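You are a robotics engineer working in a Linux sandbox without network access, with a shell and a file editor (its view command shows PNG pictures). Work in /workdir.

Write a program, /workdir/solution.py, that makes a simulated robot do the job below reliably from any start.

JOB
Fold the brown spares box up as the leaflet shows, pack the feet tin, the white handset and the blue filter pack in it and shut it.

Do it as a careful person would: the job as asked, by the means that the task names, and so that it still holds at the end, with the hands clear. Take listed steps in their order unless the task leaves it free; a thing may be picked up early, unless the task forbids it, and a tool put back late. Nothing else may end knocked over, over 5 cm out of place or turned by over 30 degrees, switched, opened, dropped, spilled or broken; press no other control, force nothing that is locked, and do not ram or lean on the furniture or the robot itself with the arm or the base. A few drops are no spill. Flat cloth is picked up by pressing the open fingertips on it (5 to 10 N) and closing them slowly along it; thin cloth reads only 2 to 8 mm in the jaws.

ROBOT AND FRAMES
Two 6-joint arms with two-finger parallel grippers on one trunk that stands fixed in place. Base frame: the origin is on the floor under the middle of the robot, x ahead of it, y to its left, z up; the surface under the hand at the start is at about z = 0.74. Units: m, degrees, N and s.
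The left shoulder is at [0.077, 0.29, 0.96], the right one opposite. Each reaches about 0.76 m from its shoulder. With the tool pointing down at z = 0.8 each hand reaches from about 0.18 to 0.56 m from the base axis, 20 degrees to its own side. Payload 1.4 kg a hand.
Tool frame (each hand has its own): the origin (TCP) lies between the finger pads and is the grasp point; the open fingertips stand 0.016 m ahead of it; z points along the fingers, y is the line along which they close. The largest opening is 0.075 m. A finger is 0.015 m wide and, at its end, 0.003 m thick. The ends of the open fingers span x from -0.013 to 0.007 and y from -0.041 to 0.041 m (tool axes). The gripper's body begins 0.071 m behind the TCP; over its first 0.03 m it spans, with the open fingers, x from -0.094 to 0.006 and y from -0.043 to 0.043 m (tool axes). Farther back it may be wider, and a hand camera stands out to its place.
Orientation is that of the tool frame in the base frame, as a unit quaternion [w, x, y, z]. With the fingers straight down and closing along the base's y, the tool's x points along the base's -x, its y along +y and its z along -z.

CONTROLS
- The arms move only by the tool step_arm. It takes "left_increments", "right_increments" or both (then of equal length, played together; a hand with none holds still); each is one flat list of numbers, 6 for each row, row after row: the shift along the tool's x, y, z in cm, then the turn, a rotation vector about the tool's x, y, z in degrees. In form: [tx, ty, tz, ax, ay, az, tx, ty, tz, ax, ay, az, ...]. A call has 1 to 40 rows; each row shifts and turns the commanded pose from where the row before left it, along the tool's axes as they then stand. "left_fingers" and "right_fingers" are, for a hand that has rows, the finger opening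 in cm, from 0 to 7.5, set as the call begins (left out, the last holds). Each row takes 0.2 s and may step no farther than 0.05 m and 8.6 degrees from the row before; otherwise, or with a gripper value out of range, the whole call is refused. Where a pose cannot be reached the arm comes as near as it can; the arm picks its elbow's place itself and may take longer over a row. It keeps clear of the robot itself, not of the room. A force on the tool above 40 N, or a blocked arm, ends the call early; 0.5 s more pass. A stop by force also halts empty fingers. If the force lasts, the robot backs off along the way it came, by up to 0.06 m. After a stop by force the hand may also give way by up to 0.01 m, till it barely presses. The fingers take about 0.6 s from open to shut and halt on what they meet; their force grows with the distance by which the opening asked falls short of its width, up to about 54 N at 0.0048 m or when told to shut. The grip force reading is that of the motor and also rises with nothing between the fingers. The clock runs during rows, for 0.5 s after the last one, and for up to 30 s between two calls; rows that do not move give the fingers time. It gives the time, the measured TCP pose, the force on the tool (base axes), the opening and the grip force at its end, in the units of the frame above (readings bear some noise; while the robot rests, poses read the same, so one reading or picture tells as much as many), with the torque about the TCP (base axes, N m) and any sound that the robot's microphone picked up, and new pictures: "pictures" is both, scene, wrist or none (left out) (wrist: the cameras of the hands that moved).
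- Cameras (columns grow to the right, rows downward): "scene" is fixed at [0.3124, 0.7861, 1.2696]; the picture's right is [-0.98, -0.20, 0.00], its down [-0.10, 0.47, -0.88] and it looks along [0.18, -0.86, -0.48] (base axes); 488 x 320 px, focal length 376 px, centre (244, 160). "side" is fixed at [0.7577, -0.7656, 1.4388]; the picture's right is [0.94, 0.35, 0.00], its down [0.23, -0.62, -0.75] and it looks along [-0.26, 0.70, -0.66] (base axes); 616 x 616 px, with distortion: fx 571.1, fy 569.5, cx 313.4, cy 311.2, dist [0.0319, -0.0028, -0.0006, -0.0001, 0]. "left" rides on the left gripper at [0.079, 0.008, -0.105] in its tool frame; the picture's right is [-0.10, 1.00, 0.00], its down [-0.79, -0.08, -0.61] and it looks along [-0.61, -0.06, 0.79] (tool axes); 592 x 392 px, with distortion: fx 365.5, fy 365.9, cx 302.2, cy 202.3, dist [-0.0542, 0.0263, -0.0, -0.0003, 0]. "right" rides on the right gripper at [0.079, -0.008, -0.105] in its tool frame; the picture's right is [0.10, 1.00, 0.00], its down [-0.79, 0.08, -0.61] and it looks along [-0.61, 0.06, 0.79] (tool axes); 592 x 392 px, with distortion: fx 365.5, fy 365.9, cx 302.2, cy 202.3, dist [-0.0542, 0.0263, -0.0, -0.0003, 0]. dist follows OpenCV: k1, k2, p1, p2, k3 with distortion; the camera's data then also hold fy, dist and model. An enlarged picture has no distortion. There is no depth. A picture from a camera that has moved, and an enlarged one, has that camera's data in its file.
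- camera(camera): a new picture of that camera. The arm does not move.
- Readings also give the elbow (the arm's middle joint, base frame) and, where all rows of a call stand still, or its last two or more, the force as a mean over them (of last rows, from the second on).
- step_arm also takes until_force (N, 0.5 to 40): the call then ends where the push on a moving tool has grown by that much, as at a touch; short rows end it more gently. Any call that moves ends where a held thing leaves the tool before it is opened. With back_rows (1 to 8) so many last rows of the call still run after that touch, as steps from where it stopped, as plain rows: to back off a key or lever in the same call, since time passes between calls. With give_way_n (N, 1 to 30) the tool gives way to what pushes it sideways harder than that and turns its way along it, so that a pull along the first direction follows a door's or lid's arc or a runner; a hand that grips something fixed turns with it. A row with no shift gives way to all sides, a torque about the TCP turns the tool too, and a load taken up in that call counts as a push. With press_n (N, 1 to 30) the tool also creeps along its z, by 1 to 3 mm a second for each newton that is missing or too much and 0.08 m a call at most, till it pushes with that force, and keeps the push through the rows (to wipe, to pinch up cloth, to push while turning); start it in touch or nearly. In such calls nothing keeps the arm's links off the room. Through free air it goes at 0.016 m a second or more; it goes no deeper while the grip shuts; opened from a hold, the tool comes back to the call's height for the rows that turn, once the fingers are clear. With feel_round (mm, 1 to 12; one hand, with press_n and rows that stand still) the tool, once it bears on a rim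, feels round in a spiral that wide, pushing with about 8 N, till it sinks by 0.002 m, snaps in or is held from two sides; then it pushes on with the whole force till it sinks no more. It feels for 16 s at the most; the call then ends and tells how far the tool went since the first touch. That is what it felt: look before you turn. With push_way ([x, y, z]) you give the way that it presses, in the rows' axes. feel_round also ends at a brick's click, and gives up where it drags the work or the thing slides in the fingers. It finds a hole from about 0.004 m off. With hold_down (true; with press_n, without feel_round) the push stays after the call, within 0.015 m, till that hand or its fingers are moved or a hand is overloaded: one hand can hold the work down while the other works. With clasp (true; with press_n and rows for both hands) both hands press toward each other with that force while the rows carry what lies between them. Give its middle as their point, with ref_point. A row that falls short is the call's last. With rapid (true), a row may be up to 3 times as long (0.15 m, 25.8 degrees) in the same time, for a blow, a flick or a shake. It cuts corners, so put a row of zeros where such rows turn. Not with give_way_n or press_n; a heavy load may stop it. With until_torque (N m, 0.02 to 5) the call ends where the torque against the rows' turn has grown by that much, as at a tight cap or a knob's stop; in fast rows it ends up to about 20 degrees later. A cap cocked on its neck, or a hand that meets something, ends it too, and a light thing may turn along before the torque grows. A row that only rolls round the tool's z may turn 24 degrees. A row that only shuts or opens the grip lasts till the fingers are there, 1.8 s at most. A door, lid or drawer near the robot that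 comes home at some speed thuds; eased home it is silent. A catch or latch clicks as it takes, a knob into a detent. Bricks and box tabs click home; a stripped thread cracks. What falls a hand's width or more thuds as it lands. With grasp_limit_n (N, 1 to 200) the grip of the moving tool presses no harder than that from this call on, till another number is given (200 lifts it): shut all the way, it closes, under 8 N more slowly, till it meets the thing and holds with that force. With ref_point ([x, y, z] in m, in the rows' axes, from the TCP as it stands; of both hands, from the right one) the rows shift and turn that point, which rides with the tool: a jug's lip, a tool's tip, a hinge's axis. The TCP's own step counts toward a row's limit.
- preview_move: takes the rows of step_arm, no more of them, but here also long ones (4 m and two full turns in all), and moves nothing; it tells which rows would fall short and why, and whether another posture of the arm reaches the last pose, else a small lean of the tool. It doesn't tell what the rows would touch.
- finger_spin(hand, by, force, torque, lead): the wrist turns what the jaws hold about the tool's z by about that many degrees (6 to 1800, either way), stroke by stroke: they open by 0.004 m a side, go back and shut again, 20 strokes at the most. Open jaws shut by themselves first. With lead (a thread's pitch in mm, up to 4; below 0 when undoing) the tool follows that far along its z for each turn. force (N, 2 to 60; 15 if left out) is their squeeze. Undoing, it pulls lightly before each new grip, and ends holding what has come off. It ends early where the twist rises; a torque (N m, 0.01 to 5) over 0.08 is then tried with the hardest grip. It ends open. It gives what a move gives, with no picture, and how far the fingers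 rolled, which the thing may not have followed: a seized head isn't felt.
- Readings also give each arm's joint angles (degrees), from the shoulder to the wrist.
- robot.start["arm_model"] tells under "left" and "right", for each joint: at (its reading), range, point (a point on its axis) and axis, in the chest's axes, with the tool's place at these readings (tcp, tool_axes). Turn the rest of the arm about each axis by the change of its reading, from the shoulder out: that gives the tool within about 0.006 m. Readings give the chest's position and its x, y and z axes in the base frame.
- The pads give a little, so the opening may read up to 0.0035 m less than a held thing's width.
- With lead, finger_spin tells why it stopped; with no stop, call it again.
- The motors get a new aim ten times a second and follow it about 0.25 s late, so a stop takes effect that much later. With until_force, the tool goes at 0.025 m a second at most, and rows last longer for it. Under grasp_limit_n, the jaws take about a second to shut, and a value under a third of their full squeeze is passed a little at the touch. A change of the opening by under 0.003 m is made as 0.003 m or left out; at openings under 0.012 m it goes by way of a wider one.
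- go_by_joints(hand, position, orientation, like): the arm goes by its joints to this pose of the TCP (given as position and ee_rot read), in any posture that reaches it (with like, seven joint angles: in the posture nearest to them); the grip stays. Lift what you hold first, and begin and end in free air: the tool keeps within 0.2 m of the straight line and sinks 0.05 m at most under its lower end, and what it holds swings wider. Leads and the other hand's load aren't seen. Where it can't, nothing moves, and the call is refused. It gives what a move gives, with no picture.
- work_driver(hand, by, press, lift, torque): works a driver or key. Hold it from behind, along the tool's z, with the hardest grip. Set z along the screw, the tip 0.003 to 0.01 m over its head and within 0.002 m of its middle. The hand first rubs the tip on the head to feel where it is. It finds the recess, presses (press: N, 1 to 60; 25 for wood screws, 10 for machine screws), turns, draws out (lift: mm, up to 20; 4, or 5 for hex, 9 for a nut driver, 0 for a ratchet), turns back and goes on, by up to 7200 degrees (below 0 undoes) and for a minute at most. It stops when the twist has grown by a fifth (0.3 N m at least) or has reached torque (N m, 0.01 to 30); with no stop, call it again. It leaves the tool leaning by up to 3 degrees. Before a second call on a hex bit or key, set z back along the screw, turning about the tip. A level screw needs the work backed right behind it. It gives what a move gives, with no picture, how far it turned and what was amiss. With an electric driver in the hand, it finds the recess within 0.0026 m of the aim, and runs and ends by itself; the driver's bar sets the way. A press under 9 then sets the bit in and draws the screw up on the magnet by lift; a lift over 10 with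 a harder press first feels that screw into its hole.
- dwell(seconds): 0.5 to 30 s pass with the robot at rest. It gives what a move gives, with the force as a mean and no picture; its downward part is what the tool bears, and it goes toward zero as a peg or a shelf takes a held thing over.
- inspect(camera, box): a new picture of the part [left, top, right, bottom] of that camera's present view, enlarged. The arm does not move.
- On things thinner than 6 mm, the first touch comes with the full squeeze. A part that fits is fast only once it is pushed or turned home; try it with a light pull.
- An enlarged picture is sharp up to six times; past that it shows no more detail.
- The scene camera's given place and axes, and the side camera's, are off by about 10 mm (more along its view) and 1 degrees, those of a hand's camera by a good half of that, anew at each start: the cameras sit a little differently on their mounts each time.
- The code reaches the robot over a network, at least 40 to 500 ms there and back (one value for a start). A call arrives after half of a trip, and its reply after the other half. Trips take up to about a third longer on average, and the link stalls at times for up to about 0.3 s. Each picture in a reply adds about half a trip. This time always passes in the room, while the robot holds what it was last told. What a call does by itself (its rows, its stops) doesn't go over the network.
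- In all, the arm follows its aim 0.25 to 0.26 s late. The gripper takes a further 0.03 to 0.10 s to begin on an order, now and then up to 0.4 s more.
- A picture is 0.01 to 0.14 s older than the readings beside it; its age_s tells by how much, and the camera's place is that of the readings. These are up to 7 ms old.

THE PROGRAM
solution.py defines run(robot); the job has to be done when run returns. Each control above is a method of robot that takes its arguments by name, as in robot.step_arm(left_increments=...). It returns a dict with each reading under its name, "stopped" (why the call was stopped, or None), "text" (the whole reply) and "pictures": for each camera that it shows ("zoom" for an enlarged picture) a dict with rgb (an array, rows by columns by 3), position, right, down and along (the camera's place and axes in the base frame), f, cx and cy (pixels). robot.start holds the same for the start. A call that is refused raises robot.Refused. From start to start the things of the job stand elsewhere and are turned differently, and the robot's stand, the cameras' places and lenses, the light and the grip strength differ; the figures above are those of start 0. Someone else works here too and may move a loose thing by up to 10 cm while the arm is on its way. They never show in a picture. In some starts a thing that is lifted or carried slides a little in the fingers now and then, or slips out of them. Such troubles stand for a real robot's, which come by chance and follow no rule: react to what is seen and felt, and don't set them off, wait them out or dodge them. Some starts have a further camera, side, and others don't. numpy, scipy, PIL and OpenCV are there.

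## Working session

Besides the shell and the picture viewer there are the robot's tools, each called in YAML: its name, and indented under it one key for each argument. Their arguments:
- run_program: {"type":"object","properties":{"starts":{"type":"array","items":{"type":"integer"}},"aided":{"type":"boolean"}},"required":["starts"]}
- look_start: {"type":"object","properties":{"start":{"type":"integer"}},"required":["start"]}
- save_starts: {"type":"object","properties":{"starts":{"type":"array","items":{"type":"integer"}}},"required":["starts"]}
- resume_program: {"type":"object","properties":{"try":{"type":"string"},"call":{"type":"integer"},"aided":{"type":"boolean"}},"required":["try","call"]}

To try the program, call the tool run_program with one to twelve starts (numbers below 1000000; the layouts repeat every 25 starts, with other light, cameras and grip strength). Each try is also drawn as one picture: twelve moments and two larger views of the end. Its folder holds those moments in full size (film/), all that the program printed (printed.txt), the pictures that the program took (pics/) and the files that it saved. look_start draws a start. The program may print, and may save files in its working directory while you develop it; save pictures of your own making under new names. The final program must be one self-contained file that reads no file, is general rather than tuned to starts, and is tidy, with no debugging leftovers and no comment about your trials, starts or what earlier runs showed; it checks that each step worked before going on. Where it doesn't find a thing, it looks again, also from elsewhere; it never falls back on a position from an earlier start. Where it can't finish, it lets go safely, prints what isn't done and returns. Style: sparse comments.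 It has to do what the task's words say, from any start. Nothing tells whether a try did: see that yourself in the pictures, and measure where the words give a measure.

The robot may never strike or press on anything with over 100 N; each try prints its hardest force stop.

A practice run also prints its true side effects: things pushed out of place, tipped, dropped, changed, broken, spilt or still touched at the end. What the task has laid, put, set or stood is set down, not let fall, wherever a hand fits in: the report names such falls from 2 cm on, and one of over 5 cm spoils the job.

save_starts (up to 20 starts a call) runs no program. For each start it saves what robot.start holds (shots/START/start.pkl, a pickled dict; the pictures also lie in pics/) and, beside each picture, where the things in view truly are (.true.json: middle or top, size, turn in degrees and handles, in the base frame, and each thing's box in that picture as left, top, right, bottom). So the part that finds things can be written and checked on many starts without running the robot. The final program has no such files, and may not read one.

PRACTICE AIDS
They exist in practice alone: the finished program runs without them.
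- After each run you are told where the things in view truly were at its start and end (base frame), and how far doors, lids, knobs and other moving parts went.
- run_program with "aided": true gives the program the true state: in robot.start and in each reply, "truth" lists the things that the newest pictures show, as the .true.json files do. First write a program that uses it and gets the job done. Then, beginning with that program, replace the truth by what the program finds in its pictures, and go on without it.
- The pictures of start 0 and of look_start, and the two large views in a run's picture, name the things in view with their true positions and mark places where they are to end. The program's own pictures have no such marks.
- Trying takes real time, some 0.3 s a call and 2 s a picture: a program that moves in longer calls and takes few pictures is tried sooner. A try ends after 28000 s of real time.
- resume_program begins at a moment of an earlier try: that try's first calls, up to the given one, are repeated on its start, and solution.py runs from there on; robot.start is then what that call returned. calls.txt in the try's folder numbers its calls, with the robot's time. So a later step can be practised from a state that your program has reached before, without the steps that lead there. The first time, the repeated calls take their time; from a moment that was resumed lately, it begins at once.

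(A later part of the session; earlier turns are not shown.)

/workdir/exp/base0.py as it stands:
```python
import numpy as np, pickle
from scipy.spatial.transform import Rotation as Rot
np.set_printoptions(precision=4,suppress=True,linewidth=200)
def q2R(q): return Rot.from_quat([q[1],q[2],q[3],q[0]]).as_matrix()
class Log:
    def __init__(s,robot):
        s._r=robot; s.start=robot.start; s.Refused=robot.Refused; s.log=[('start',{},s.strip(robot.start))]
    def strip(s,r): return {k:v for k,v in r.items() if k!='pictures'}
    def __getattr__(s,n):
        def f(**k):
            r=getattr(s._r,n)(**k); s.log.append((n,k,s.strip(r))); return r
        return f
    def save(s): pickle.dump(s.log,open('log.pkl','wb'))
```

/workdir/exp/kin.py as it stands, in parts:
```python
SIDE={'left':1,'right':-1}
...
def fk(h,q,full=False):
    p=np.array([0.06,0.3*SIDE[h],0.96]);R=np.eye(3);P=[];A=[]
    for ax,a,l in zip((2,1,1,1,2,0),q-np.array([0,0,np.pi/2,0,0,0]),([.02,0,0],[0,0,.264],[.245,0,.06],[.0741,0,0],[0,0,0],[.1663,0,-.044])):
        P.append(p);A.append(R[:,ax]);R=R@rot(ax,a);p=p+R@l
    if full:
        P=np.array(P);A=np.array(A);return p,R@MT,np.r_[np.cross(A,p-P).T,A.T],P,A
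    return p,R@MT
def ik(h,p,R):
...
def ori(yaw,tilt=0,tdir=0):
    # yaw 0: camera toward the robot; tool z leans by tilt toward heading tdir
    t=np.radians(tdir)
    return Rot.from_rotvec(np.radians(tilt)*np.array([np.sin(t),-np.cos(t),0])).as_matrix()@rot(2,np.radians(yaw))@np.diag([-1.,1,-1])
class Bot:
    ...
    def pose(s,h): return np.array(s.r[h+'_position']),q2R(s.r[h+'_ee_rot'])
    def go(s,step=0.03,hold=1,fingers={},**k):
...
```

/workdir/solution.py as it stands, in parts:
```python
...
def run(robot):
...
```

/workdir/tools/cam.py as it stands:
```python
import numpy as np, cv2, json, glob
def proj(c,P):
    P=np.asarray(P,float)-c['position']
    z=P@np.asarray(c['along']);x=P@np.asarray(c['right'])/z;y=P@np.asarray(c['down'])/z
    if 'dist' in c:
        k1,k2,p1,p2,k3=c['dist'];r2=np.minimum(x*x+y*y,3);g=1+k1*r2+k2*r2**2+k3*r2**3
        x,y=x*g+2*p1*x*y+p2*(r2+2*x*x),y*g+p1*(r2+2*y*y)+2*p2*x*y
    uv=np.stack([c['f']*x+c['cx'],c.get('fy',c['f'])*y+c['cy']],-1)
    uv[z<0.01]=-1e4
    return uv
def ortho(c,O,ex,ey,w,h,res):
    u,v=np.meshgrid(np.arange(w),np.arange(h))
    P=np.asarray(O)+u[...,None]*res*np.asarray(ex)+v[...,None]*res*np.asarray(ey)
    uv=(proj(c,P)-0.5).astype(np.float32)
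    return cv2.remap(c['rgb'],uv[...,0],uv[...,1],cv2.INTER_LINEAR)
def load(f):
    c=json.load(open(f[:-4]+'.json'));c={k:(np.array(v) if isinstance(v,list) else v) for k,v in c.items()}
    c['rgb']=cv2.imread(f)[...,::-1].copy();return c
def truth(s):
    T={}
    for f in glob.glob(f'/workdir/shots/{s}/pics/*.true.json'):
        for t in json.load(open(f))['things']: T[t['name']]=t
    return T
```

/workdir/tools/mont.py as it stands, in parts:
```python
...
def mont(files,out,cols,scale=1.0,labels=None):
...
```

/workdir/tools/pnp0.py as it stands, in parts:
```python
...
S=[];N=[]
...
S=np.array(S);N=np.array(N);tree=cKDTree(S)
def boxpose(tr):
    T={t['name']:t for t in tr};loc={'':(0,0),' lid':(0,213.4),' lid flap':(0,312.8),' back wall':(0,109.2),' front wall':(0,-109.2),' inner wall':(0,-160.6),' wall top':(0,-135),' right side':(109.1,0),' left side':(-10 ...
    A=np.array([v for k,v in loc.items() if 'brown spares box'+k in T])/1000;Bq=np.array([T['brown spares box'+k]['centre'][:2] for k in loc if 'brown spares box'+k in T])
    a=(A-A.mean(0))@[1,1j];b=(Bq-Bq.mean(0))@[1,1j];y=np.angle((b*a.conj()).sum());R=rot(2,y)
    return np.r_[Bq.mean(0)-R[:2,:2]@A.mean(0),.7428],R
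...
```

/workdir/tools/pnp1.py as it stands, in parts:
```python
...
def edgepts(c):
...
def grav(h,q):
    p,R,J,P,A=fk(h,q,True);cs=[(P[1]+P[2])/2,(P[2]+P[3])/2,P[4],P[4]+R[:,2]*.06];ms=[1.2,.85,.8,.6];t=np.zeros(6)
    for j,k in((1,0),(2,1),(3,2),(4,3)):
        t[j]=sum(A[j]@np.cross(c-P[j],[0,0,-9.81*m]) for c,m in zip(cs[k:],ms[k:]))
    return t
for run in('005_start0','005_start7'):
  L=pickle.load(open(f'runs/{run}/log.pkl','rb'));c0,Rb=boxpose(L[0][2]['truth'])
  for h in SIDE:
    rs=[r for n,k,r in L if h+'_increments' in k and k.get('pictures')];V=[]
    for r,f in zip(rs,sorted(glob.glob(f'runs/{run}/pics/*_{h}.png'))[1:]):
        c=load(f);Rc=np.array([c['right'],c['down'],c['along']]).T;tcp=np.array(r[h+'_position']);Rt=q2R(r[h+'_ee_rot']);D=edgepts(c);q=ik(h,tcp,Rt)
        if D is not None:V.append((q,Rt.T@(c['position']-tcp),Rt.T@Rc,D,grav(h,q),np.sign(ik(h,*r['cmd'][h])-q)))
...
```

```bash
cd /workdir; cat > tools/pnp2.py <<'E'
src=open('tools/pnp1.py').read();exec(src[:src.index('for run in')])
for run in('005_start0','005_start7'):
  L=pickle.load(open(f'runs/{run}/log.pkl','rb'));c0,Rb=boxpose(L[0][2]['truth'])
  for h in SIDE:
    rs=[r for n,k,r in L if h+'_increments' in k and k.get('pictures')];V=[]
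    for r,f in zip(rs,sorted(glob.glob(f'runs/{run}/pics/*_{h}.png'))[1:]):
        c=load(f);Rc=np.array([c['right'],c['down'],c['along']]).T;tcp=np.array(r[h+'_position']);Rt=q2R(r[h+'_ee_rot']);D=edgepts(c);q=ik(h,tcp,Rt)
        if D is not None:V.append((q,Rt.T@(c['position']-tcp),Rt.T@Rc,D,grav(h,q),np.sign(ik(h,*r['cmd'][h])-q)))
    b=[.08]*6+[.006]*3+[.012]*3;e_=1e-6
    for name,sig in(('base',b+[e_]*12+[.02]*3+[e_]*3),('+sag',b+[.01]*6+[e_]*6+[.02]*3+[e_]*3),('+back',b+[.01]*12+[.02]*3+[e_]*3),('+tilt',b+[.01]*12+[.02]*6)):
        sig=np.array(sig)
        def res(z):
            x=z*sig;o_=[]
            for q,pc,Rc,D,g,sg in V:
                p,R=fk(h,q+x[:6]+x[12:18]*g+x[18:24]*sg);Tb=Rot.from_rotvec([x[28],x[29],0]).as_matrix();bb=np.array([.06,.3*SIDE[h],.9]);p=bb+Tb@(p-bb);R=Tb@R
                o=p+x[24:27]+R@(pc+x[6:9]);d=(D*[1,1,1+x[27]])@(R@Rot.from_rotvec(x[9:12]).as_matrix()@Rc).T
                s=(c0[2]-o[2])/np.minimum(d[:,2],-.05);P=((o+d*s[:,None]-c0)@Rb)[:,:2];i=tree.query(P)[1];e=P-S[i]
                o_.append(np.where(np.linalg.norm(e,axis=1)<.003,(e*N[i]).sum(1),np.sign((e*N[i]).sum(1))*np.linalg.norm(e,axis=1))/s*365)
            return np.concatenate(o_)
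        z=np.zeros(30) if name=='base' else x/sig
        for fs in([30]*4+[10]*4+[3]*4 if name=='base' else [])+[2,2,1,1,1,1]:
            r=res(z);J=np.array([(res(z+np.eye(30)[i]*1e-3)-r)/1e-3 for i in range(30)]).T;w=.2/(fs*fs+r*r)*(abs(J).max(1)<500)
            z=z-np.linalg.solve(J.T@(J*w[:,None])+np.eye(30),J.T@(w*r)+z)
        x=z*sig
        print(run[-1],h,name,round(np.log1p(r*r).sum()/2),np.median(abs(r)).round(2),'dq',np.degrees(x[:6]),'cam',x[6:9]*1000,np.degrees(x[9:12]),'sag',np.degrees(x[13:17]).round(2).tolist(),'bl',np.degrees(x[18:24]).round(2).tolist(),x[24:]*1000)
E
OMP_NUM_THREADS=1 python3 tools/pnp2.py
```

```text
0 left base 1311 0.94 dq [-0.3  0.2 -1.1  1.6  1.1 -3.1] cam [-3.9 -1.2  1.4] [ 0.4 -0.4 -0.2] sag [0.0, -0.0, 0.0, 0.0] bl [-0.0, -0.0, 0.0, -0.0, 0.0, -0.0] [ 2.5  4.  -6.4  0.  -0.  -0. ]
0 left +sag 1205 0.87 dq [-0.2 -0.8  1.   1.7  1.1 -3. ] cam [-3.8 -0.8  2.7] [ 0.4 -0.4 -0.1] sag [0.04, -0.38, 0.48, 0.65] bl [-0.0, -0.0, 0.0, -0.0, 0.0, -0.0] [ 2.4  2.5 -7.7  0.  -0.  -0. ]
0 left +back 574 0.46 dq [-0.4  0.   0.2  0.5  1.1 -3.3] cam [-3.3 -0.8  4. ] [ 0.3 -0.4 -0.1] sag [0.03, -0.1, 0.4, 0.86] bl [-0.17, -0.13, -0.09, -0.08, -0.1, -0.09] [ 2.   4.3  1.1  0.  -0.   0. ]
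0 left +tilt 552 0.45 dq [-0.4 -0.8  0.4  0.6  1.1 -3.3] cam [-2.8 -0.7  3. ] [ 0.3 -0.5 -0.1] sag [0.05, -0.12, 0.35, 0.36] bl [-0.18, -0.14, -0.09, -0.08, -0.11, -0.09] [ 2.4  3.9 -0.3  2.   4.2  6.3]
0 right base 1765 0.83 dq [ 0.3  1.  -1.  -4.9 -1.7  2.6] cam [0.8 0.1 3.8] [ 0.4 -0.9  0.1] sag [0.0, 0.0, 0.0, 0.0] bl [-0.0, -0.0, 0.0, -0.0, -0.0, -0.0] [-22.7   0.6   0.9  -0.   -0.   -0. ]
0 right +sag 1725 0.85 dq [ 0.3  0.2 -0.8 -4.9 -1.7  2.6] cam [0.4 0.1 6.4] [ 0.3 -0.9  0.1] sag [0.04, 0.04, 0.41, 0.74] bl [-0.0, -0.0, 0.0, -0.0, -0.0, -0.0] [-22.    1.    1.4  -0.   -0.   -0. ]
0 right +back 1312 0.62 dq [ 0.2  0.3 -1.1 -4.8 -1.7  2.6] cam [ 0.5 -0.   7. ] [ 0.4 -0.9 -0. ] sag [0.05, 0.06, 0.6, 0.03] bl [-0.15, -0.04, -0.02, -0.05, -0.16, -0.11] [-22.7   1.    2.5  -0.   -0.   -0. ]
0 right +tilt 1259 0.56 dq [ 0.2  1.  -1.5 -4.9 -1.6  2.6] cam [-0.2  0.1  8.7] [ 0.3 -0.8  0.1] sag [0.02, 0.07, 0.64, 0.48] bl [-0.14, -0.04, -0.01, -0.04, -0.16, -0.1] [-24.4   1.    4.2  -3.4  -1.   -4.8]
7 left base 2097 1.12 dq [ 0.3  0.4  1.  -0.5 -0.6  5.5] cam [  8.2   3.8 -12.8] [-0.5  0.4  0. ] sag [0.0, 0.0, 0.0, -0.0] bl [-0.0, -0.0, 0.0, -0.0, 0.0, -0.0] [ 6.3 -2.2  1.9 -0.   0.  -0. ]
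7 left +sag 1987 1.06 dq [ 0.3 -0.9  1.1 -0.5 -0.5  5.6] cam [  7.4   4.5 -13.4] [-0.4  0.6 -0.1] sag [0.06, 0.1, 0.29, -0.27] bl [-0.0, -0.0, 0.0, -0.0, -0.0, -0.0] [ 6.5 -3.5 -1.5  0.   0.  -0. ]
7 left +back 1474 0.77 dq [ 0.2 -1.6  0.9 -0.5 -0.7  5.5] cam [  6.5   3.4 -11.1] [-0.7  0.6 -0.1] sag [0.12, 0.16, 0.27, 0.38] bl [-0.14, -0.09, -0.0, -0.09, -0.08, -0.05] [ 6.6 -1.7  0.9  0.   0.  -0. ]
7 left +tilt 1111 0.56 dq [ 0.2  0.4  0.4 -0.4 -1.1  5.4] cam [ 5.5  4.7 -8.3] [-0.5  0.6 -0.1] sag [0.04, 0.09, 0.55, 0.75] bl [-0.14, -0.09, -0.01, -0.09, -0.1, -0.05] [  3.2  -0.7   1.7  -5.8   3.6 -18. ]
7 right base 1918 1.2 dq [ 1.5  0.3  0.9  1.6 -4.  -2. ] cam [ 1.7 -1.1 -3.1] [-0.1 -0.4  0. ] sag [0.0, 0.0, 0.0, -0.0] bl [-0.0, -0.0, 0.0, -0.0, -0.0, 0.0] [13.6  6.7  7.1  0.  -0.  -0. ]
7 right +sag 1842 1.11 dq [ 1.2 -0.6  0.7  1.6 -4.  -2.2] cam [ 0.9 -0.9 -0.7] [-0.1 -0.2 -0. ] sag [0.04, 0.07, 0.66, 0.81] bl [-0.0, -0.0, 0.0, -0.0, -0.0, -0.0] [11.8  8.4  6.8  0.  -0.  -0. ]
7 right +back 1004 0.61 dq [ 1.2 -1.   0.3  1.8 -4.2 -2.2] cam [ 2.  -0.5 -5.5] [-0.1 -0.5 -0.1] sag [0.09, 0.09, 0.48, 0.03] bl [-0.21, -0.12, -0.01, -0.03, -0.17, -0.0] [11.9  7.7  0.2  0.  -0.  -0. ]
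7 right +tilt 872 0.52 dq [ 1.4  0.7  0.1  1.5 -4.  -2.1] cam [ 1.7 -0.9 -5.7] [-0.2 -0.5 -0. ] sag [0.05, 0.07, 0.35, 0.36] bl [-0.2, -0.11, -0.0, -0.03, -0.16, -0.02] [ 10.5   6.8   0.5  -1.    5.8 -19.7]
```

```bash
cd /workdir
cat exp/base0.py exp/kin.py - > solution.py <<'E'
def run(robot):
    R=Log(robot);B=Bot(R)
    c=robot.start['pictures']['scene']
    def shot(half):
        p,O=B.pose('left');P=p+O@([-.02,0,-half*.7])-c['position'];z=P@c['along'];u=c['f']*P@c['right']/z+c['cx'];v=c['f']*P@c['down']/z+c['cy'];s=c['f']*half/z
        R.inspect(camera='scene',box=[int(max(0,u-s*1.5)),int(max(0,v-s)),int(u+s*1.5),int(v+s)])
    try:
        p=np.array([.36,.17,.80]);d=p+[0,0,.04]-c['position'];hd=np.degrees(np.arctan2(d[1],d[0]));el=np.degrees(np.arctan2(-d[2],np.hypot(*d[:2])))
        B.go(right=(np.array([.27,-.42,.95]),ori(0)))
        for yaw,f in((hd+90,0),(hd,0),(hd,7.5)):
            B.go(left=(p,ori(yaw,el,hd+180)),fingers={'left':f},hold=6)
            shot(.075);shot(.2)
            R.inspect(camera='left',box=[170,110,420,275])
    finally: R.save()
E
```

```text
(no output)
```

run_program:
  starts: [5]

```text
start 5: the program ran to its end; ended at 16 s after 13 calls; force stops 0; side effects: none; picture: runs/006_start5/film.png
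truly, at the start (base frame, m): brown spares box middle [0.375, -0.078, 0.741], turned -9.0 degrees; feet tin middle [0.53, 0.306, 0.752], turned -3.0 degrees; brown spares box inside top [0.376, -0.076, 0.743], turned -9.0 degrees; white handset middle [0.319, 0.347, 0.748], turned -96.0 degrees; blue filter pack middle [0.645, -0.396, 0.75], turned 90.0 degrees; brown spares box left lid wing middle [0.313, 0.152, 0.741], turned to 0.0 degrees (shut 90.0, open 0.0); brown spares box left side middle [0.268, -0.06, 0.741], turned to 0.0 degrees (shut 90.0, open 0.0); brown spares box left back ear middle [0.286, 0.047, 0.741], turned to 0.0 degrees (shut 90.0, open 0.0); brown spares box left front ear middle [0.249, -0.17, 0.741], turned to -0.0 degrees (shut 90.0, open 0.0); brown spares box front wall middle [0.357, -0.185, 0.741], turned to -0.0 degrees (shut 90.0, open 0.0); brown spares box lid middle [0.41, 0.133, 0.741], turned to -0.0 degrees (shut 90.0, open 0.0); brown spares box wall top middle [0.353, -0.211, 0.741], turned to 0.0 degrees (shut 90.0, open 0.0); brown spares box back wall middle [0.393, 0.03, 0.741], turned to -0.0 degrees (shut 90.0, open 0.0); brown spares box inner wall middle [0.349, -0.236, 0.741], turned to 0.0 degrees (shut 90.0, open 0.0); brown spares box lid flap middle [0.427, 0.231, 0.741], turned to 0.0 degrees (shut 90.0, open 0.0); brown spares box right side middle [0.483, -0.096, 0.741], turned to 0.0 degrees (shut 90.0, open 0.0)
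truly, at the end (base frame, m): brown spares box middle [0.375, -0.078, 0.741], turned -9.0 degrees; feet tin middle [0.53, 0.306, 0.752], turned -3.0 degrees; brown spares box inside top [0.376, -0.076, 0.743], turned -9.0 degrees; white handset middle [0.319, 0.347, 0.748], turned -96.0 degrees; blue filter pack middle [0.645, -0.396, 0.75], turned 90.0 degrees; brown spares box left lid wing middle [0.313, 0.152, 0.741], turned to 0.0 degrees (shut 90.0, open 0.0); brown spares box lid middle [0.41, 0.133, 0.741], turned to -0.0 degrees (shut 90.0, open 0.0); brown spares box lid flap middle [0.427, 0.231, 0.741], turned to 0.0 degrees (shut 90.0, open 0.0); brown spares box back wall middle [0.393, 0.03, 0.741], turned to -0.0 degrees (shut 90.0, open 0.0); brown spares box left back ear middle [0.286, 0.047, 0.741], turned to 0.0 degrees (shut 90.0, open 0.0); brown spares box right lid wing middle [0.509, 0.119, 0.741], turned to 0.0 degrees (shut 90.0, open 0.0); brown spares box right back ear middle [0.501, 0.012, 0.741], turned to 0.0 degrees (shut 90.0, open 0.0); folded orange t-shirt middle [0.383, -0.458, 0.771], turned -89.0 degrees; folded orange t-shirt middle [0.381, -0.455, 0.75], turned -91.0 degrees; brown spares box left side middle [0.268, -0.06, 0.741], turned to 0.0 degrees (shut 90.0, open 0.0); brown spares box inner wall middle [0.349, -0.236, 0.741], turned to 0.0 degrees (shut 90.0, open 0.0)
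truly, parts that move: brown spares box left lid wing turns from 90 (shut) to 0 (open) degrees: 0 at the start, 0 to 0 on the way, 0 at the end; brown spares box left side turns from 90 (shut) to 0 (open) degrees: 0 at the start, 0 to 0 on the way, 0 at the end; brown spares box left back ear turns from 90 (shut) to 0 (open) degrees: 0 at the start, 0 to 0 on the way, 0 at the end; brown spares box left front ear turns from 90 (shut) to 0 (open) degrees: -0 at the start, -0 to -0 on the way, -0 at the end; brown spares box front wall turns from 90 (shut) to 0 (open) degrees: -0 at the start, -0 to -0 on the way, -0 at the end; brown spares box lid turns from 90 (shut) to 0 (open) degrees: -0 at the start, -0 to -0 on the way, -0 at the end; brown spares box wall top turns from 90 (shut) to 0 (open) degrees: 0 at the start, 0 to 0 on the way, 0 at the end; brown spares box back wall turns from 90 (shut) to 0 (open) degrees: -0 at the start, -0 to -0 on the way, -0 at the end
```

```bash
cd /workdir; python3 - <<'E'
import sys,pickle,glob;sys.path.insert(0,'tools')
exec(open('exp/base0.py').read())
from cam import *;from mont import mont
L=pickle.load(open('runs/006_start5/log.pkl','rb'))
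rs=[r for n,k,r in L if 'left_increments' in k];fs=sorted(glob.glob('runs/006_start5/pics/*zoom.png'))
A=[];Bb=[];C=[]
g=lambda im:(255*np.clip(im/200,0,1)**.6).astype(np.uint8)
for i,r in enumerate(rs):
    p=np.array(r['left_position']);O=q2R(r['left_ee_rot']);ax=O[:,0] if i==0 else O[:,1]
    x0=-.1 if i==0 else -.06
    im=g(ortho(load(fs[3*i]),p+ax*x0+O[:,2]*-.11,ax,O[:,2],600,700,.0002))
    for k in range(15):
        cv2.line(im,(k*50,0),(k*50,700),(0,160,0),1);cv2.line(im,(0,k*50),(600,k*50),(0,160,0),1)
    A.append(im)
    Bb.append(np.r_[cv2.resize(g(load(fs[3*i+1])['rgb']),(600,393)),cv2.resize(g(load(fs[3*i+2])['rgb']),(600,397))[:307]])
mont(A+Bb,'view/a.png',3)
E
```

```text
(no output)
```

View /workdir/view/a.png

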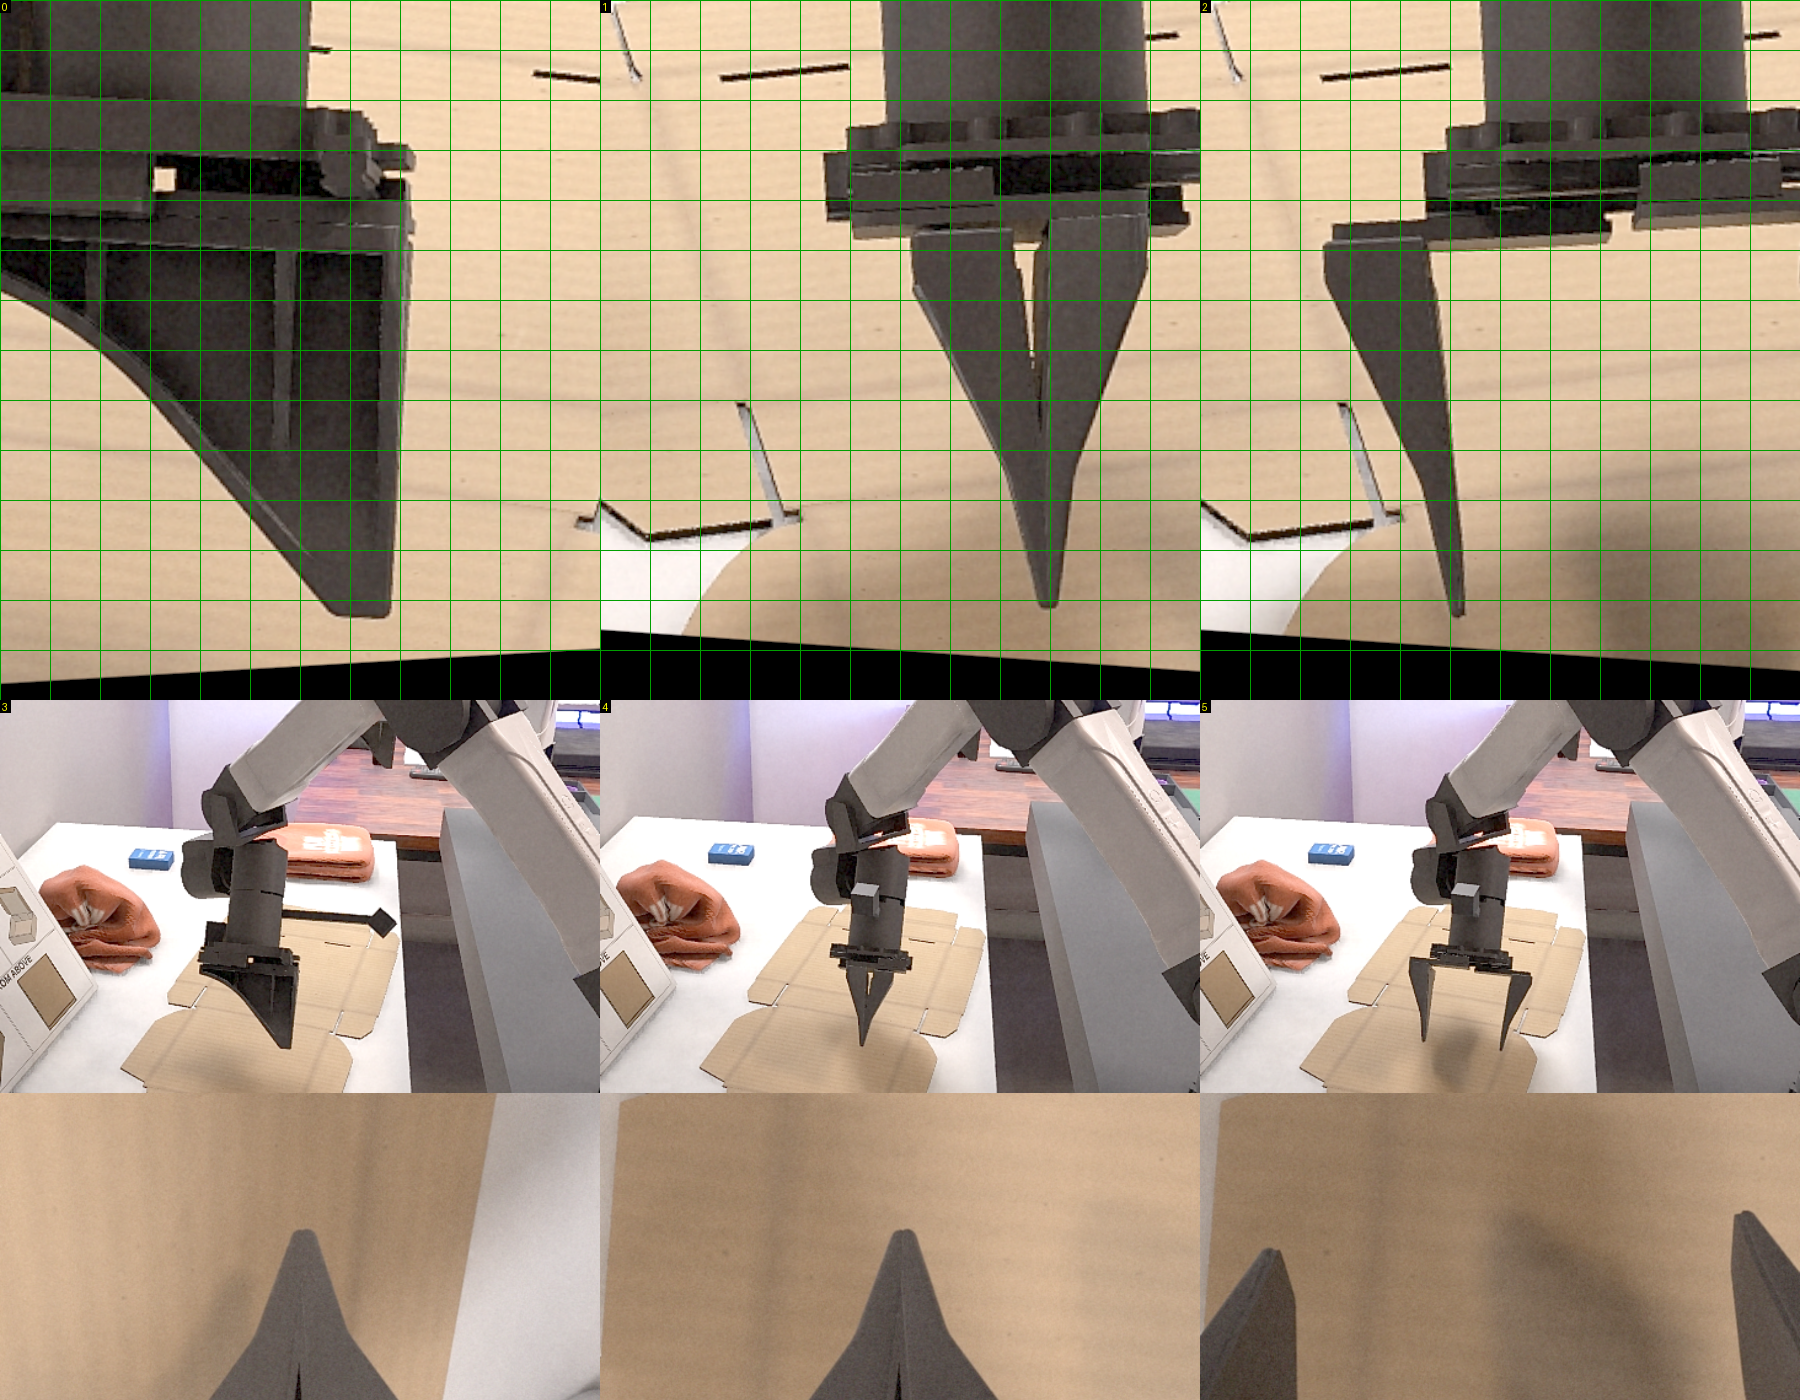

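```bash
cd /workdir
python3 - <<'E'
src=open('tools/pnp1.py').read();exec(src[:src.index('for run in')])
np.set_printoptions(precision=2)
for run in('005_start0','005_start7'):
  L=pickle.load(open(f'runs/{run}/log.pkl','rb'))
  for h in SIDE:
    E=[];X=[];prev=None
    for n,k,r in L:
        if h+'_increments' in k:
            q=ik(h,np.array(r[h+'_position']),q2R(r[h+'_ee_rot']));p,O=r['cmd'][h];qc=ik(h,p,O)
            if prev is not None:
                p0,R0,q0=prev;w=Rot.from_matrix(R0.T@O).as_rotvec()
                Q=np.array([ik(h,p0+(p-p0)*t,R0@Rot.from_rotvec(w*t).as_matrix()) for t in np.linspace(0,1,12)])
                E.append(q);X.append((q0,Q,np.array([grav(h,a) for a in Q])))
            prev=p,O,q
    E=np.array(E);print(run,h)
    for j in range(6):
        def res(x):
            o=[]
            for (q0,Q,G),q in zip(X,E):
                a=q0[j]
                for c,g in zip(Q[:,j],G[:,j]):
                    d=x[0]+x[1]*abs(g);m=c-x[2]-x[3]*g;a=np.clip(a,m-d,m+d)
                o.append(a-q[j])
            return np.r_[o,x[1:]*.03]
        o=least_squares(res,[.01,0,0,0]);print('  ',j,np.degrees(o.x),'rms',np.degrees(o.fun.std()).round(2),'g',np.mean([x[2][-1,j] for x in X]).round(1),np.std([x[2][-1,j] for x in X]).round(1))
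E
```

```text
005_start0 left
   0 [0.39 0.   0.04 0.  ] rms 0.14 g 0.0 0.0
   1 [ 0.66  0.12  0.14 -0.05] rms 0.33 g 9.7 1.6
   2 [ 6.61 -1.21 -5.05  1.07] rms 0.67 g 4.7 0.2
   3 [ 1.59 -0.85 -0.31  0.41] rms 0.4 g 0.3 0.2
   4 [ 0.89 -0.84 -0.   -0.77] rms 0.11 g 0.0 0.1
   5 [1.04 0.   0.05 0.  ] rms 0.15 g 0.0 0.0
005_start0 right
   0 [0.21 0.   0.02 0.  ] rms 0.13 g 0.0 0.0
   1 [-0.11  0.2   0.01 -0.02] rms 0.3 g 8.7 2.0
   2 [ 2.27 -0.35 -5.66  1.26] rms 0.56 g 4.4 0.1
   3 [ 1.36 -0.39 -0.08 -0.22] rms 0.26 g 0.2 0.2
   4 [0.94 1.22 0.02 0.04] rms 0.16 g 0.0 0.1
   5 [ 0.89  0.   -0.08  0.  ] rms 0.17 g 0.0 0.0
005_start7 left
   0 [ 0.38  0.   -0.09  0.  ] rms 0.13 g 0.0 0.0
   1 [ 0.1   0.17  0.46 -0.07] rms 0.23 g 8.6 1.5
   2 [ 1.75 -0.17 -0.58  0.05] rms 0.31 g 4.3 0.2
   3 [ 1.25  0.69 -0.01  0.19] rms 0.24 g 0.1 0.2
   4 [0.9  1.69 0.08 0.68] rms 0.15 g 0.0 0.1
   5 [1.09 0.   0.15 0.  ] rms 0.18 g 0.0 0.0
005_start7 right
   0 [ 0.4   0.   -0.06  0.  ] rms 0.14 g 0.0 0.0
   1 [ 0.05  0.18  0.31 -0.08] rms 0.2 g 8.9 1.6
   2 [ 0.76  0.05 -0.11  0.01] rms 0.29 g 4.5 0.2
   3 [ 1.01 -0.38  0.   -0.34] rms 0.24 g 0.2 0.2
   4 [1.04 2.87 0.11 2.4 ] rms 0.14 g 0.0 0.1
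   5 [ 0.87  0.   -0.23  0.  ] rms 0.15 g 0.0 0.0
```

```bash
cd /workdir
cat > src/10_kin.py <<'E'
import cv2
import numpy as np
from scipy.spatial.transform import Rotation

TABLE = 0.74
HANDS = {"left": 1, "right": -1}
UP = np.array([0.0, 0.0, 1.0])


class Failed(Exception):
    """A step that could not be done."""


def vec(*values):
    return np.array(values, float)


def unit(v):
    return np.asarray(v, float) / (np.linalg.norm(v) + 1e-12)


def cross(a, b):
    return vec(a[1] * b[2] - a[2] * b[1], a[2] * b[0] - a[0] * b[2], a[0] * b[1] - a[1] * b[0])


def wrap(degrees, period=360.0):
    return (degrees + period / 2) % period - period / 2


def rot(axis, angle):
    c, s = np.cos(angle), np.sin(angle)
    i, j = (axis + 1) % 3, (axis + 2) % 3
    R = np.eye(3)
    R[i, i] = R[j, j] = c
    R[j, i], R[i, j] = s, -s
    return R


def exp_rot(w):
    return cv2.Rodrigues(np.array(w, float))[0]


def log_rot(R):
    return Rotation.from_matrix(R).as_rotvec()


def between(a, b, t):
    """The pose a fraction t of the way from pose a to pose b."""
    return a[0] + (b[0] - a[0]) * t, a[1] @ exp_rot(log_rot(a[1].T @ b[1]) * t)


# ---------------------------------------------------------------- arm model
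# Poses are (point, axes); the point is the middle between the fingertips.

TIP = vec(0.001, 0.0, 0.016)
JOINT_LOW = np.radians([-140, -88, 16, -88, -88, -118])
JOINT_HIGH = np.radians([140, 118, 175, 88, 88, 118])
JOINT_AXES = (2, 1, 1, 1, 2, 0)
LINKS = np.array([[0.02, 0, 0], [0, 0, 0.264], [0.245, 0, 0.06], [0.0741, 0, 0], [0, 0, 0],
                  [0.1663 + TIP[2], 0, -0.044 - TIP[0]]])
FLANGE = np.array([[0, 0, 1.0], [0, 1, 0], [-1, 0, 0]])


def arm_base(hand):
    return vec(0.06, 0.3 * HANDS[hand], 0.96)


def chain(hand, q):
    """Joint points, joint axes and the tool's pose."""
    p, R, points, axes = arm_base(hand), np.eye(3), [], []
    for axis, angle, link in zip(JOINT_AXES, q - vec(0, 0, np.pi / 2, 0, 0, 0), LINKS):
        points.append(p)
        axes.append(R[:, axis])
        R = R @ rot(axis, angle)
        p = p + R @ link
    return np.array(points), np.array(axes), p, R @ FLANGE


def solve_joints(hand, p, R):
    """Closed-form inverse of chain; out of reach shows as an elbow below its limit."""
    wrist = p - R @ (TIP + (0.044, 0, 0.1663)) - arm_base(hand)
    turn = np.arctan2(wrist[1], wrist[0])
    local = rot(2, -turn) @ R @ FLANGE.T
    swing = np.arcsin(np.clip(local[1, 0], -1, 1))
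    pitch = np.arctan2(-local[2, 0], local[0, 0])
    rest = rot(2, -swing) @ rot(1, -pitch) @ local
    r = np.hypot(wrist[0], wrist[1]) - LINKS[0, 0] - LINKS[3, 0] * np.cos(pitch)
    z = wrist[2] + LINKS[3, 0] * np.sin(pitch)
    upper, fore = LINKS[1, 2], np.linalg.norm(LINKS[2])
    c = (r * r + z * z - upper ** 2 - fore ** 2) / (2 * upper * fore)
    bend = np.arccos(np.clip(c, -1, 1)) - 3 * max(c - 1, 0)
    shoulder = np.arctan2(r, z) - np.arctan2(fore * np.sin(bend), upper + fore * np.cos(bend))
    elbow = bend + np.arctan2(LINKS[2, 2], LINKS[2, 0])
    return vec(turn, shoulder, elbow, pitch - shoulder - elbow + np.pi / 2, swing,
               np.arctan2(rest[2, 1], rest[1, 1]))


def gravity_load(hand, q):
    P, A, _, R = chain(hand, q)
    masses = ((1.2, (P[1] + P[2]) / 2), (0.85, (P[2] + P[3]) / 2), (0.8, P[4]),
              (0.6, P[4] + 0.06 * R[:, 2]))
    load = np.zeros(6)
    for j in range(1, 5):
        lever = sum(m * (c - P[j]) for m, c in masses[j - 1:])
        load[j] = 9.81 * (A[j, 1] * lever[0] - A[j, 0] * lever[1])
    return load


def friction_band(hand, q):
    """How far each joint trails its command while it moves."""
    return np.radians(vec(0.35, 0.2 + 0.16 * abs(gravity_load(hand, q)[1]), 0.95, 1.2, 0.92, 0.97))


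# Calibration: joint offsets, base shift, base tilt, camera shift, camera turn, sag, play.
ARM_SIGMA = np.r_[np.radians([1, 1, 1, 4, 4, 4]), [0.015] * 3, [0.012] * 2, [0.006] * 3,
                  [0.011] * 3, 0.5, 0.4]
SAG = np.radians([0, 0.05, 0.06, 0.45, 0.4, 0])
PLAY = np.radians([0.17, 0.1, 0.02, 0.06, 0.12, 0.06])


def true_pose(hand, q, cal, way=0.0):
    """The tool's pose for motor angles q; way is the direction each joint last moved in."""
    load = gravity_load(hand, q) - vec(0, 9, 4.5, 0, 0, 0)
    _, _, p, R = chain(hand, q + cal[:6] + SAG * (1 + cal[17]) * load - PLAY * (1 + cal[18]) * way)
    tilt, centre = exp_rot((cal[9], cal[10], 0)), vec(0.35, 0.1 * HANDS[hand], 0.8)
    return centre + tilt @ (p - centre) + cal[6:9], tilt @ R


def motor_joints(hand, pose, cal):
    p, R = pose
    for _ in range(5):
        q = solve_joints(hand, p, R) - cal[:6]
        if q[2] + cal[2] < JOINT_LOW[2]:
            break
        got_p, got_R = true_pose(hand, q, cal)
        if np.linalg.norm(pose[0] - got_p) < 1e-4:
            break
        p, R = p + pose[0] - got_p, pose[1] @ got_R.T @ R
    return q


def joint_margin(q):
    room = np.minimum(q - JOINT_LOW, JOINT_HIGH - q)
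    room[2] = (room[2] - 0.1) / 2
    return np.degrees(room.min())


def tool_axes(heading, lean=0.0, toward=0.0):
    """Fingers down with their flared side toward heading, then leant to point toward a bearing."""
    t = np.radians(toward)
    return (exp_rot(np.radians(lean) * vec(np.sin(t), -np.cos(t), 0))
            @ rot(2, np.radians(heading)) @ np.diag([-1.0, 1, -1]))
E
cat > src/20_motion.py <<'E'


# ---------------------------------------------------------------- motion

class Arms:
    """Moves both tools along true paths, leading each joint by its friction."""

    def __init__(self, robot):
        self.robot = robot
        self.reading = robot.start
        self.cal = {h: np.zeros(len(ARM_SIGMA)) for h in HANDS}
        self.command = {h: self.read_pose(h) for h in HANDS}
        self.way = {h: np.zeros(6) for h in HANDS}
        self.goal = {h: None for h in HANDS}
        self.sounds = ""

    def read_pose(self, hand):
        w, x, y, z = self.reading[hand + "_ee_rot"]
        R = Rotation.from_quat([x, y, z, w]).as_matrix()
        return np.array(self.reading[hand + "_position"]) + R @ TIP, R

    def joints(self, hand):
        return solve_joints(hand, *self.read_pose(hand))

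    def pose(self, hand):
        return true_pose(hand, self.joints(hand), self.cal[hand], self.way[hand])

    def opening(self, hand):
        return self.reading[hand + "_gripper_width"]

    def margin(self, hand, pose):
        return joint_margin(motor_joints(hand, pose, self.cal[hand]))

    def send(self, commands, **options):
        """Plays equally long lists of commanded poses, split to fit the limits of a row."""
        rows = {h: [] for h in commands}
        ends = []
        last = {h: self.command[h] for h in commands}
        for i in range(len(next(iter(commands.values())))):
            parts = int(max(max(np.linalg.norm(c[i][0] - last[h][0]) / 0.045,
                                np.linalg.norm(log_rot(last[h][1].T @ c[i][1])) / 0.145)
                            for h, c in commands.items())) + 1
            first = dict(last)
            for k in range(1, parts + 1):
                for h, c in commands.items():
                    (p0, R0), (p, R) = last[h], between(first[h], c[i], k / parts)
                    shift = R0.T @ (p - R @ TIP - p0 + R0 @ TIP)
                    rows[h].append(np.r_[100 * shift, np.degrees(log_rot(R0.T @ R))])
                    last[h] = (p, R)
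                ends.append(dict(last))
        for i in range(0, len(ends), 40):
            before = {h: self.joints(h) for h in HANDS}
            call = {h + "_increments": np.ravel(r[i:i + 40]).tolist() for h, r in rows.items()}
            self.reading = self.robot.step_arm(**call, **options)
            self.command.update(ends[min(i + 40, len(ends)) - 1])
            for h in HANDS:
                self.way[h] = np.clip(self.way[h] + (self.joints(h) - before[h]) / PLAY, -1, 1)
                trail = solve_joints(h, *self.command[h]) - self.joints(h)
                sliding = np.abs(trail) > 0.6 * friction_band(h, self.joints(h))
                moved = np.abs(self.joints(h) - before[h]) > 0.003
                self.way[h] = np.where(sliding & moved, np.sign(trail), self.way[h])
            if self.reading["stopped"]:
                print("STOP", self.reading["stopped"])
                self.command.update({h: self.read_pose(h) for h in commands})
                return False
        return True

    def lead(self, hand, path, push):
        """Commands that make the soft joints follow the path and push with a force."""
        at = self.joints(hand)
        way = np.zeros(6)
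        commands = []
        for pose in path:
            q = motor_joints(hand, pose, self.cal[hand])
            if joint_margin(q) < -1:
                raise Failed(f"a pose of the {hand} hand is out of reach {pose[0]} {np.degrees(q)}")
            moving = np.abs(q - at) > 0.001
            way = np.where(moving, np.sign(q - at), way)
            at = np.where(moving, q, at)
            aim = q + way * (0.92 * friction_band(hand, q) + PLAY)
            if push is not None:
                points, axes, p, _ = chain(hand, q)
                aim = aim + np.cross(axes, p - points) @ push / STIFFNESS
            commands.append(chain(hand, np.clip(aim, JOINT_LOW + 0.03, JOINT_HIGH - 0.03))[2:])
        return commands

    def move(self, paths, step=0.03, turn=6.0, rest=1, push=None, fingers=None, **options):
        """Moves each hand through its waypoints; the hands share the legs."""
        legs = max(len(w) for w in paths.values())
        last = {h: self.goal[h] or self.pose(h) for h in paths}
        dense = {h: [] for h in paths}
        for i in range(legs):
            to = {h: w[min(i, len(w) - 1)] for h, w in paths.items()}
            n = int(max(max(np.linalg.norm(to[h][0] - last[h][0]) / step,
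                            np.degrees(np.linalg.norm(log_rot(last[h][1].T @ to[h][1]))) / turn)
                        for h in paths)) + 1
            for h in paths:
                dense[h] += [between(last[h], to[h], k / n) for k in range(1, n + 1)]
            last = to
        commands = {h: self.lead(h, d, (push or {}).get(h)) for h, d in dense.items()}
        self.goal.update(last)
        options.update({h + "_fingers": 100 * w for h, w in (fingers or {}).items()})
        return self.send({h: c + c[-1:] * rest for h, c in commands.items()}, **options)


STIFFNESS = vec(80, 80, 80, 10, 10, 10)
E
cat > exp/dev.py <<'E'


import pickle, traceback
np.set_printoptions(precision=1, suppress=True, linewidth=200)
SHORT = {'right side':'sR','left side':'sL','right front ear':'feR','left front ear':'feL','right back ear':'beR','left back ear':'beL','front wall':'fw','wall top':'wt','inner wall':'iw','back wall':'bw','lid':'lid','right lid wing':'wR','left lid wing':'wL','lid flap':'fl'}
class Log:
    def __init__(s,robot):
        s._r=robot; s.start=robot.start; s.Refused=robot.Refused; s.T={}; s.log=[('start',{},s.strip(robot.start))]
    def strip(s,r):
        s.T.update({t['name']:t for t in r.get('truth',[])}); s.fresh={t['name'] for t in r.get('truth',[])}
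        return {k:v for k,v in r.items() if k!='pictures'}
    def __getattr__(s,n):
        def f(**k):
            r=getattr(s._r,n)(**k); s.log.append((n,k,s.strip(r)))
            for key in r:
                if 'sound' in key or 'heard' in key: print('   [%d]'%(len(s.log)-1),key,r[key])
            return r
        return f
    def save(s): pickle.dump(s.log,open('log.pkl','wb'))
    def state(s):
        b=s.T.get('brown spares box')
        if not b: return ''
        return f"box {b['centre']} {b['yaw']} t{b['tilt']} "+' '.join(f"{v}{'' if 'brown spares box '+k in s.fresh else '?'}={s.T['brown spares box '+k]['now']:.0f}" for k,v in SHORT.items() if 'brown spares box '+k in s.T and abs(s.T['brown spares box '+k]['now'])>1)
E
cat > tools/build.sh <<'E'
#!/bin/bash
cd /workdir; cat src/[0-8]*.py exp/dev.py - > solution.py; python3 -m py_compile solution.py
E
chmod +x tools/build.sh
cat > exp/e1.py <<'E'
def run(robot):
    R=Log(robot);A=Arms(R)
    A.cal['left'][:11]=np.r_[np.radians([.2,.4+.36,.4+.4,-.4,-1.1,5.4]),.0032+.0018,-.0007+.0004,.0017+.0052-.0007,.0036,-.018]
    A.cal['right'][:11]=np.r_[np.radians([1.4,.7+.45,.1+.3,1.5,-4,-2.1]),.0105+.002,.0068+.0006,.0005+.0057+.0012,.0058,-.0197]
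    yaw=174.3;c=vec(.382,.06,.74);Rb=rot(2,np.radians(yaw))
    W=lambda x,y,z:c+Rb@vec(x,y,z)/1000
    def show(t):
        print(len(R.log)-1,t,*[Rb.T@(A.pose(h)[0]-c)*1000 for h in HANDS],A.reading['left_force'],A.reading['right_force'],R.state())
    try:
        body(R,A,W,show,yaw)
    except Exception: traceback.print_exc()
    finally: R.save()
E
cat exp/e1.py - <<'E' | tools/build.sh
def body(R,A,W,show,yaw):
    OR=tool_axes(yaw-90);OL=tool_axes(yaw+90,30,yaw+180)
    A.move({'right':[(W(0,130,100),OR)],'left':[(vec(.27,.3,.93),tool_axes(0)),(W(150,-60,100),OL)]},fingers={'left':0,'right':0});show('above')
    OR=tool_axes(yaw-180)
    A.move({'right':[(W(0,70,20),OR)],'left':[(W(142,-60,20),OL)]});show('low')
    A.move({'right':[(W(0,70,20),OR)],'left':[(W(142,-60,20),OL)]});show('again')
    for z in (10,5,0,-5):
        A.move({'right':[(W(0,70,z),OR)],'left':[(W(142,-60,z),OL)]},step=.005);show(z)
    A.move({'right':[(W(0,70,0),OR)],'left':[(W(142,-60,-2),OL)]},push={'right':vec(0,0,-10)},pictures='both');show('press')
    for x in (136,130,124,118):
        A.move({'left':[(W(x,-60,-2),OL)]},step=.003);show(x)
    for a in (10,20,30,45,60,75,90):
        A.move({'left':[(W(86.5+33*np.cos(np.radians(a))+4*np.sin(np.radians(a)),-60,35*np.sin(np.radians(a))),OL)]},step=.003,**({'pictures':'both'} if a in(20,90) else {}));show(a)
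    for a in (90,110,130,150):
        A.move({'left':[(W(86.5+38*np.cos(np.radians(a))+4*np.sin(np.radians(a)),-60,38*np.sin(np.radians(a))+2),OL)]},step=.005);show(a)
        A.move({'left':[(W(135,-60,45),OL)]},step=.01,pictures='both');show('released')
        A.reading=R.dwell(seconds=10);show('10s')
E
```

```text
(no output)
```

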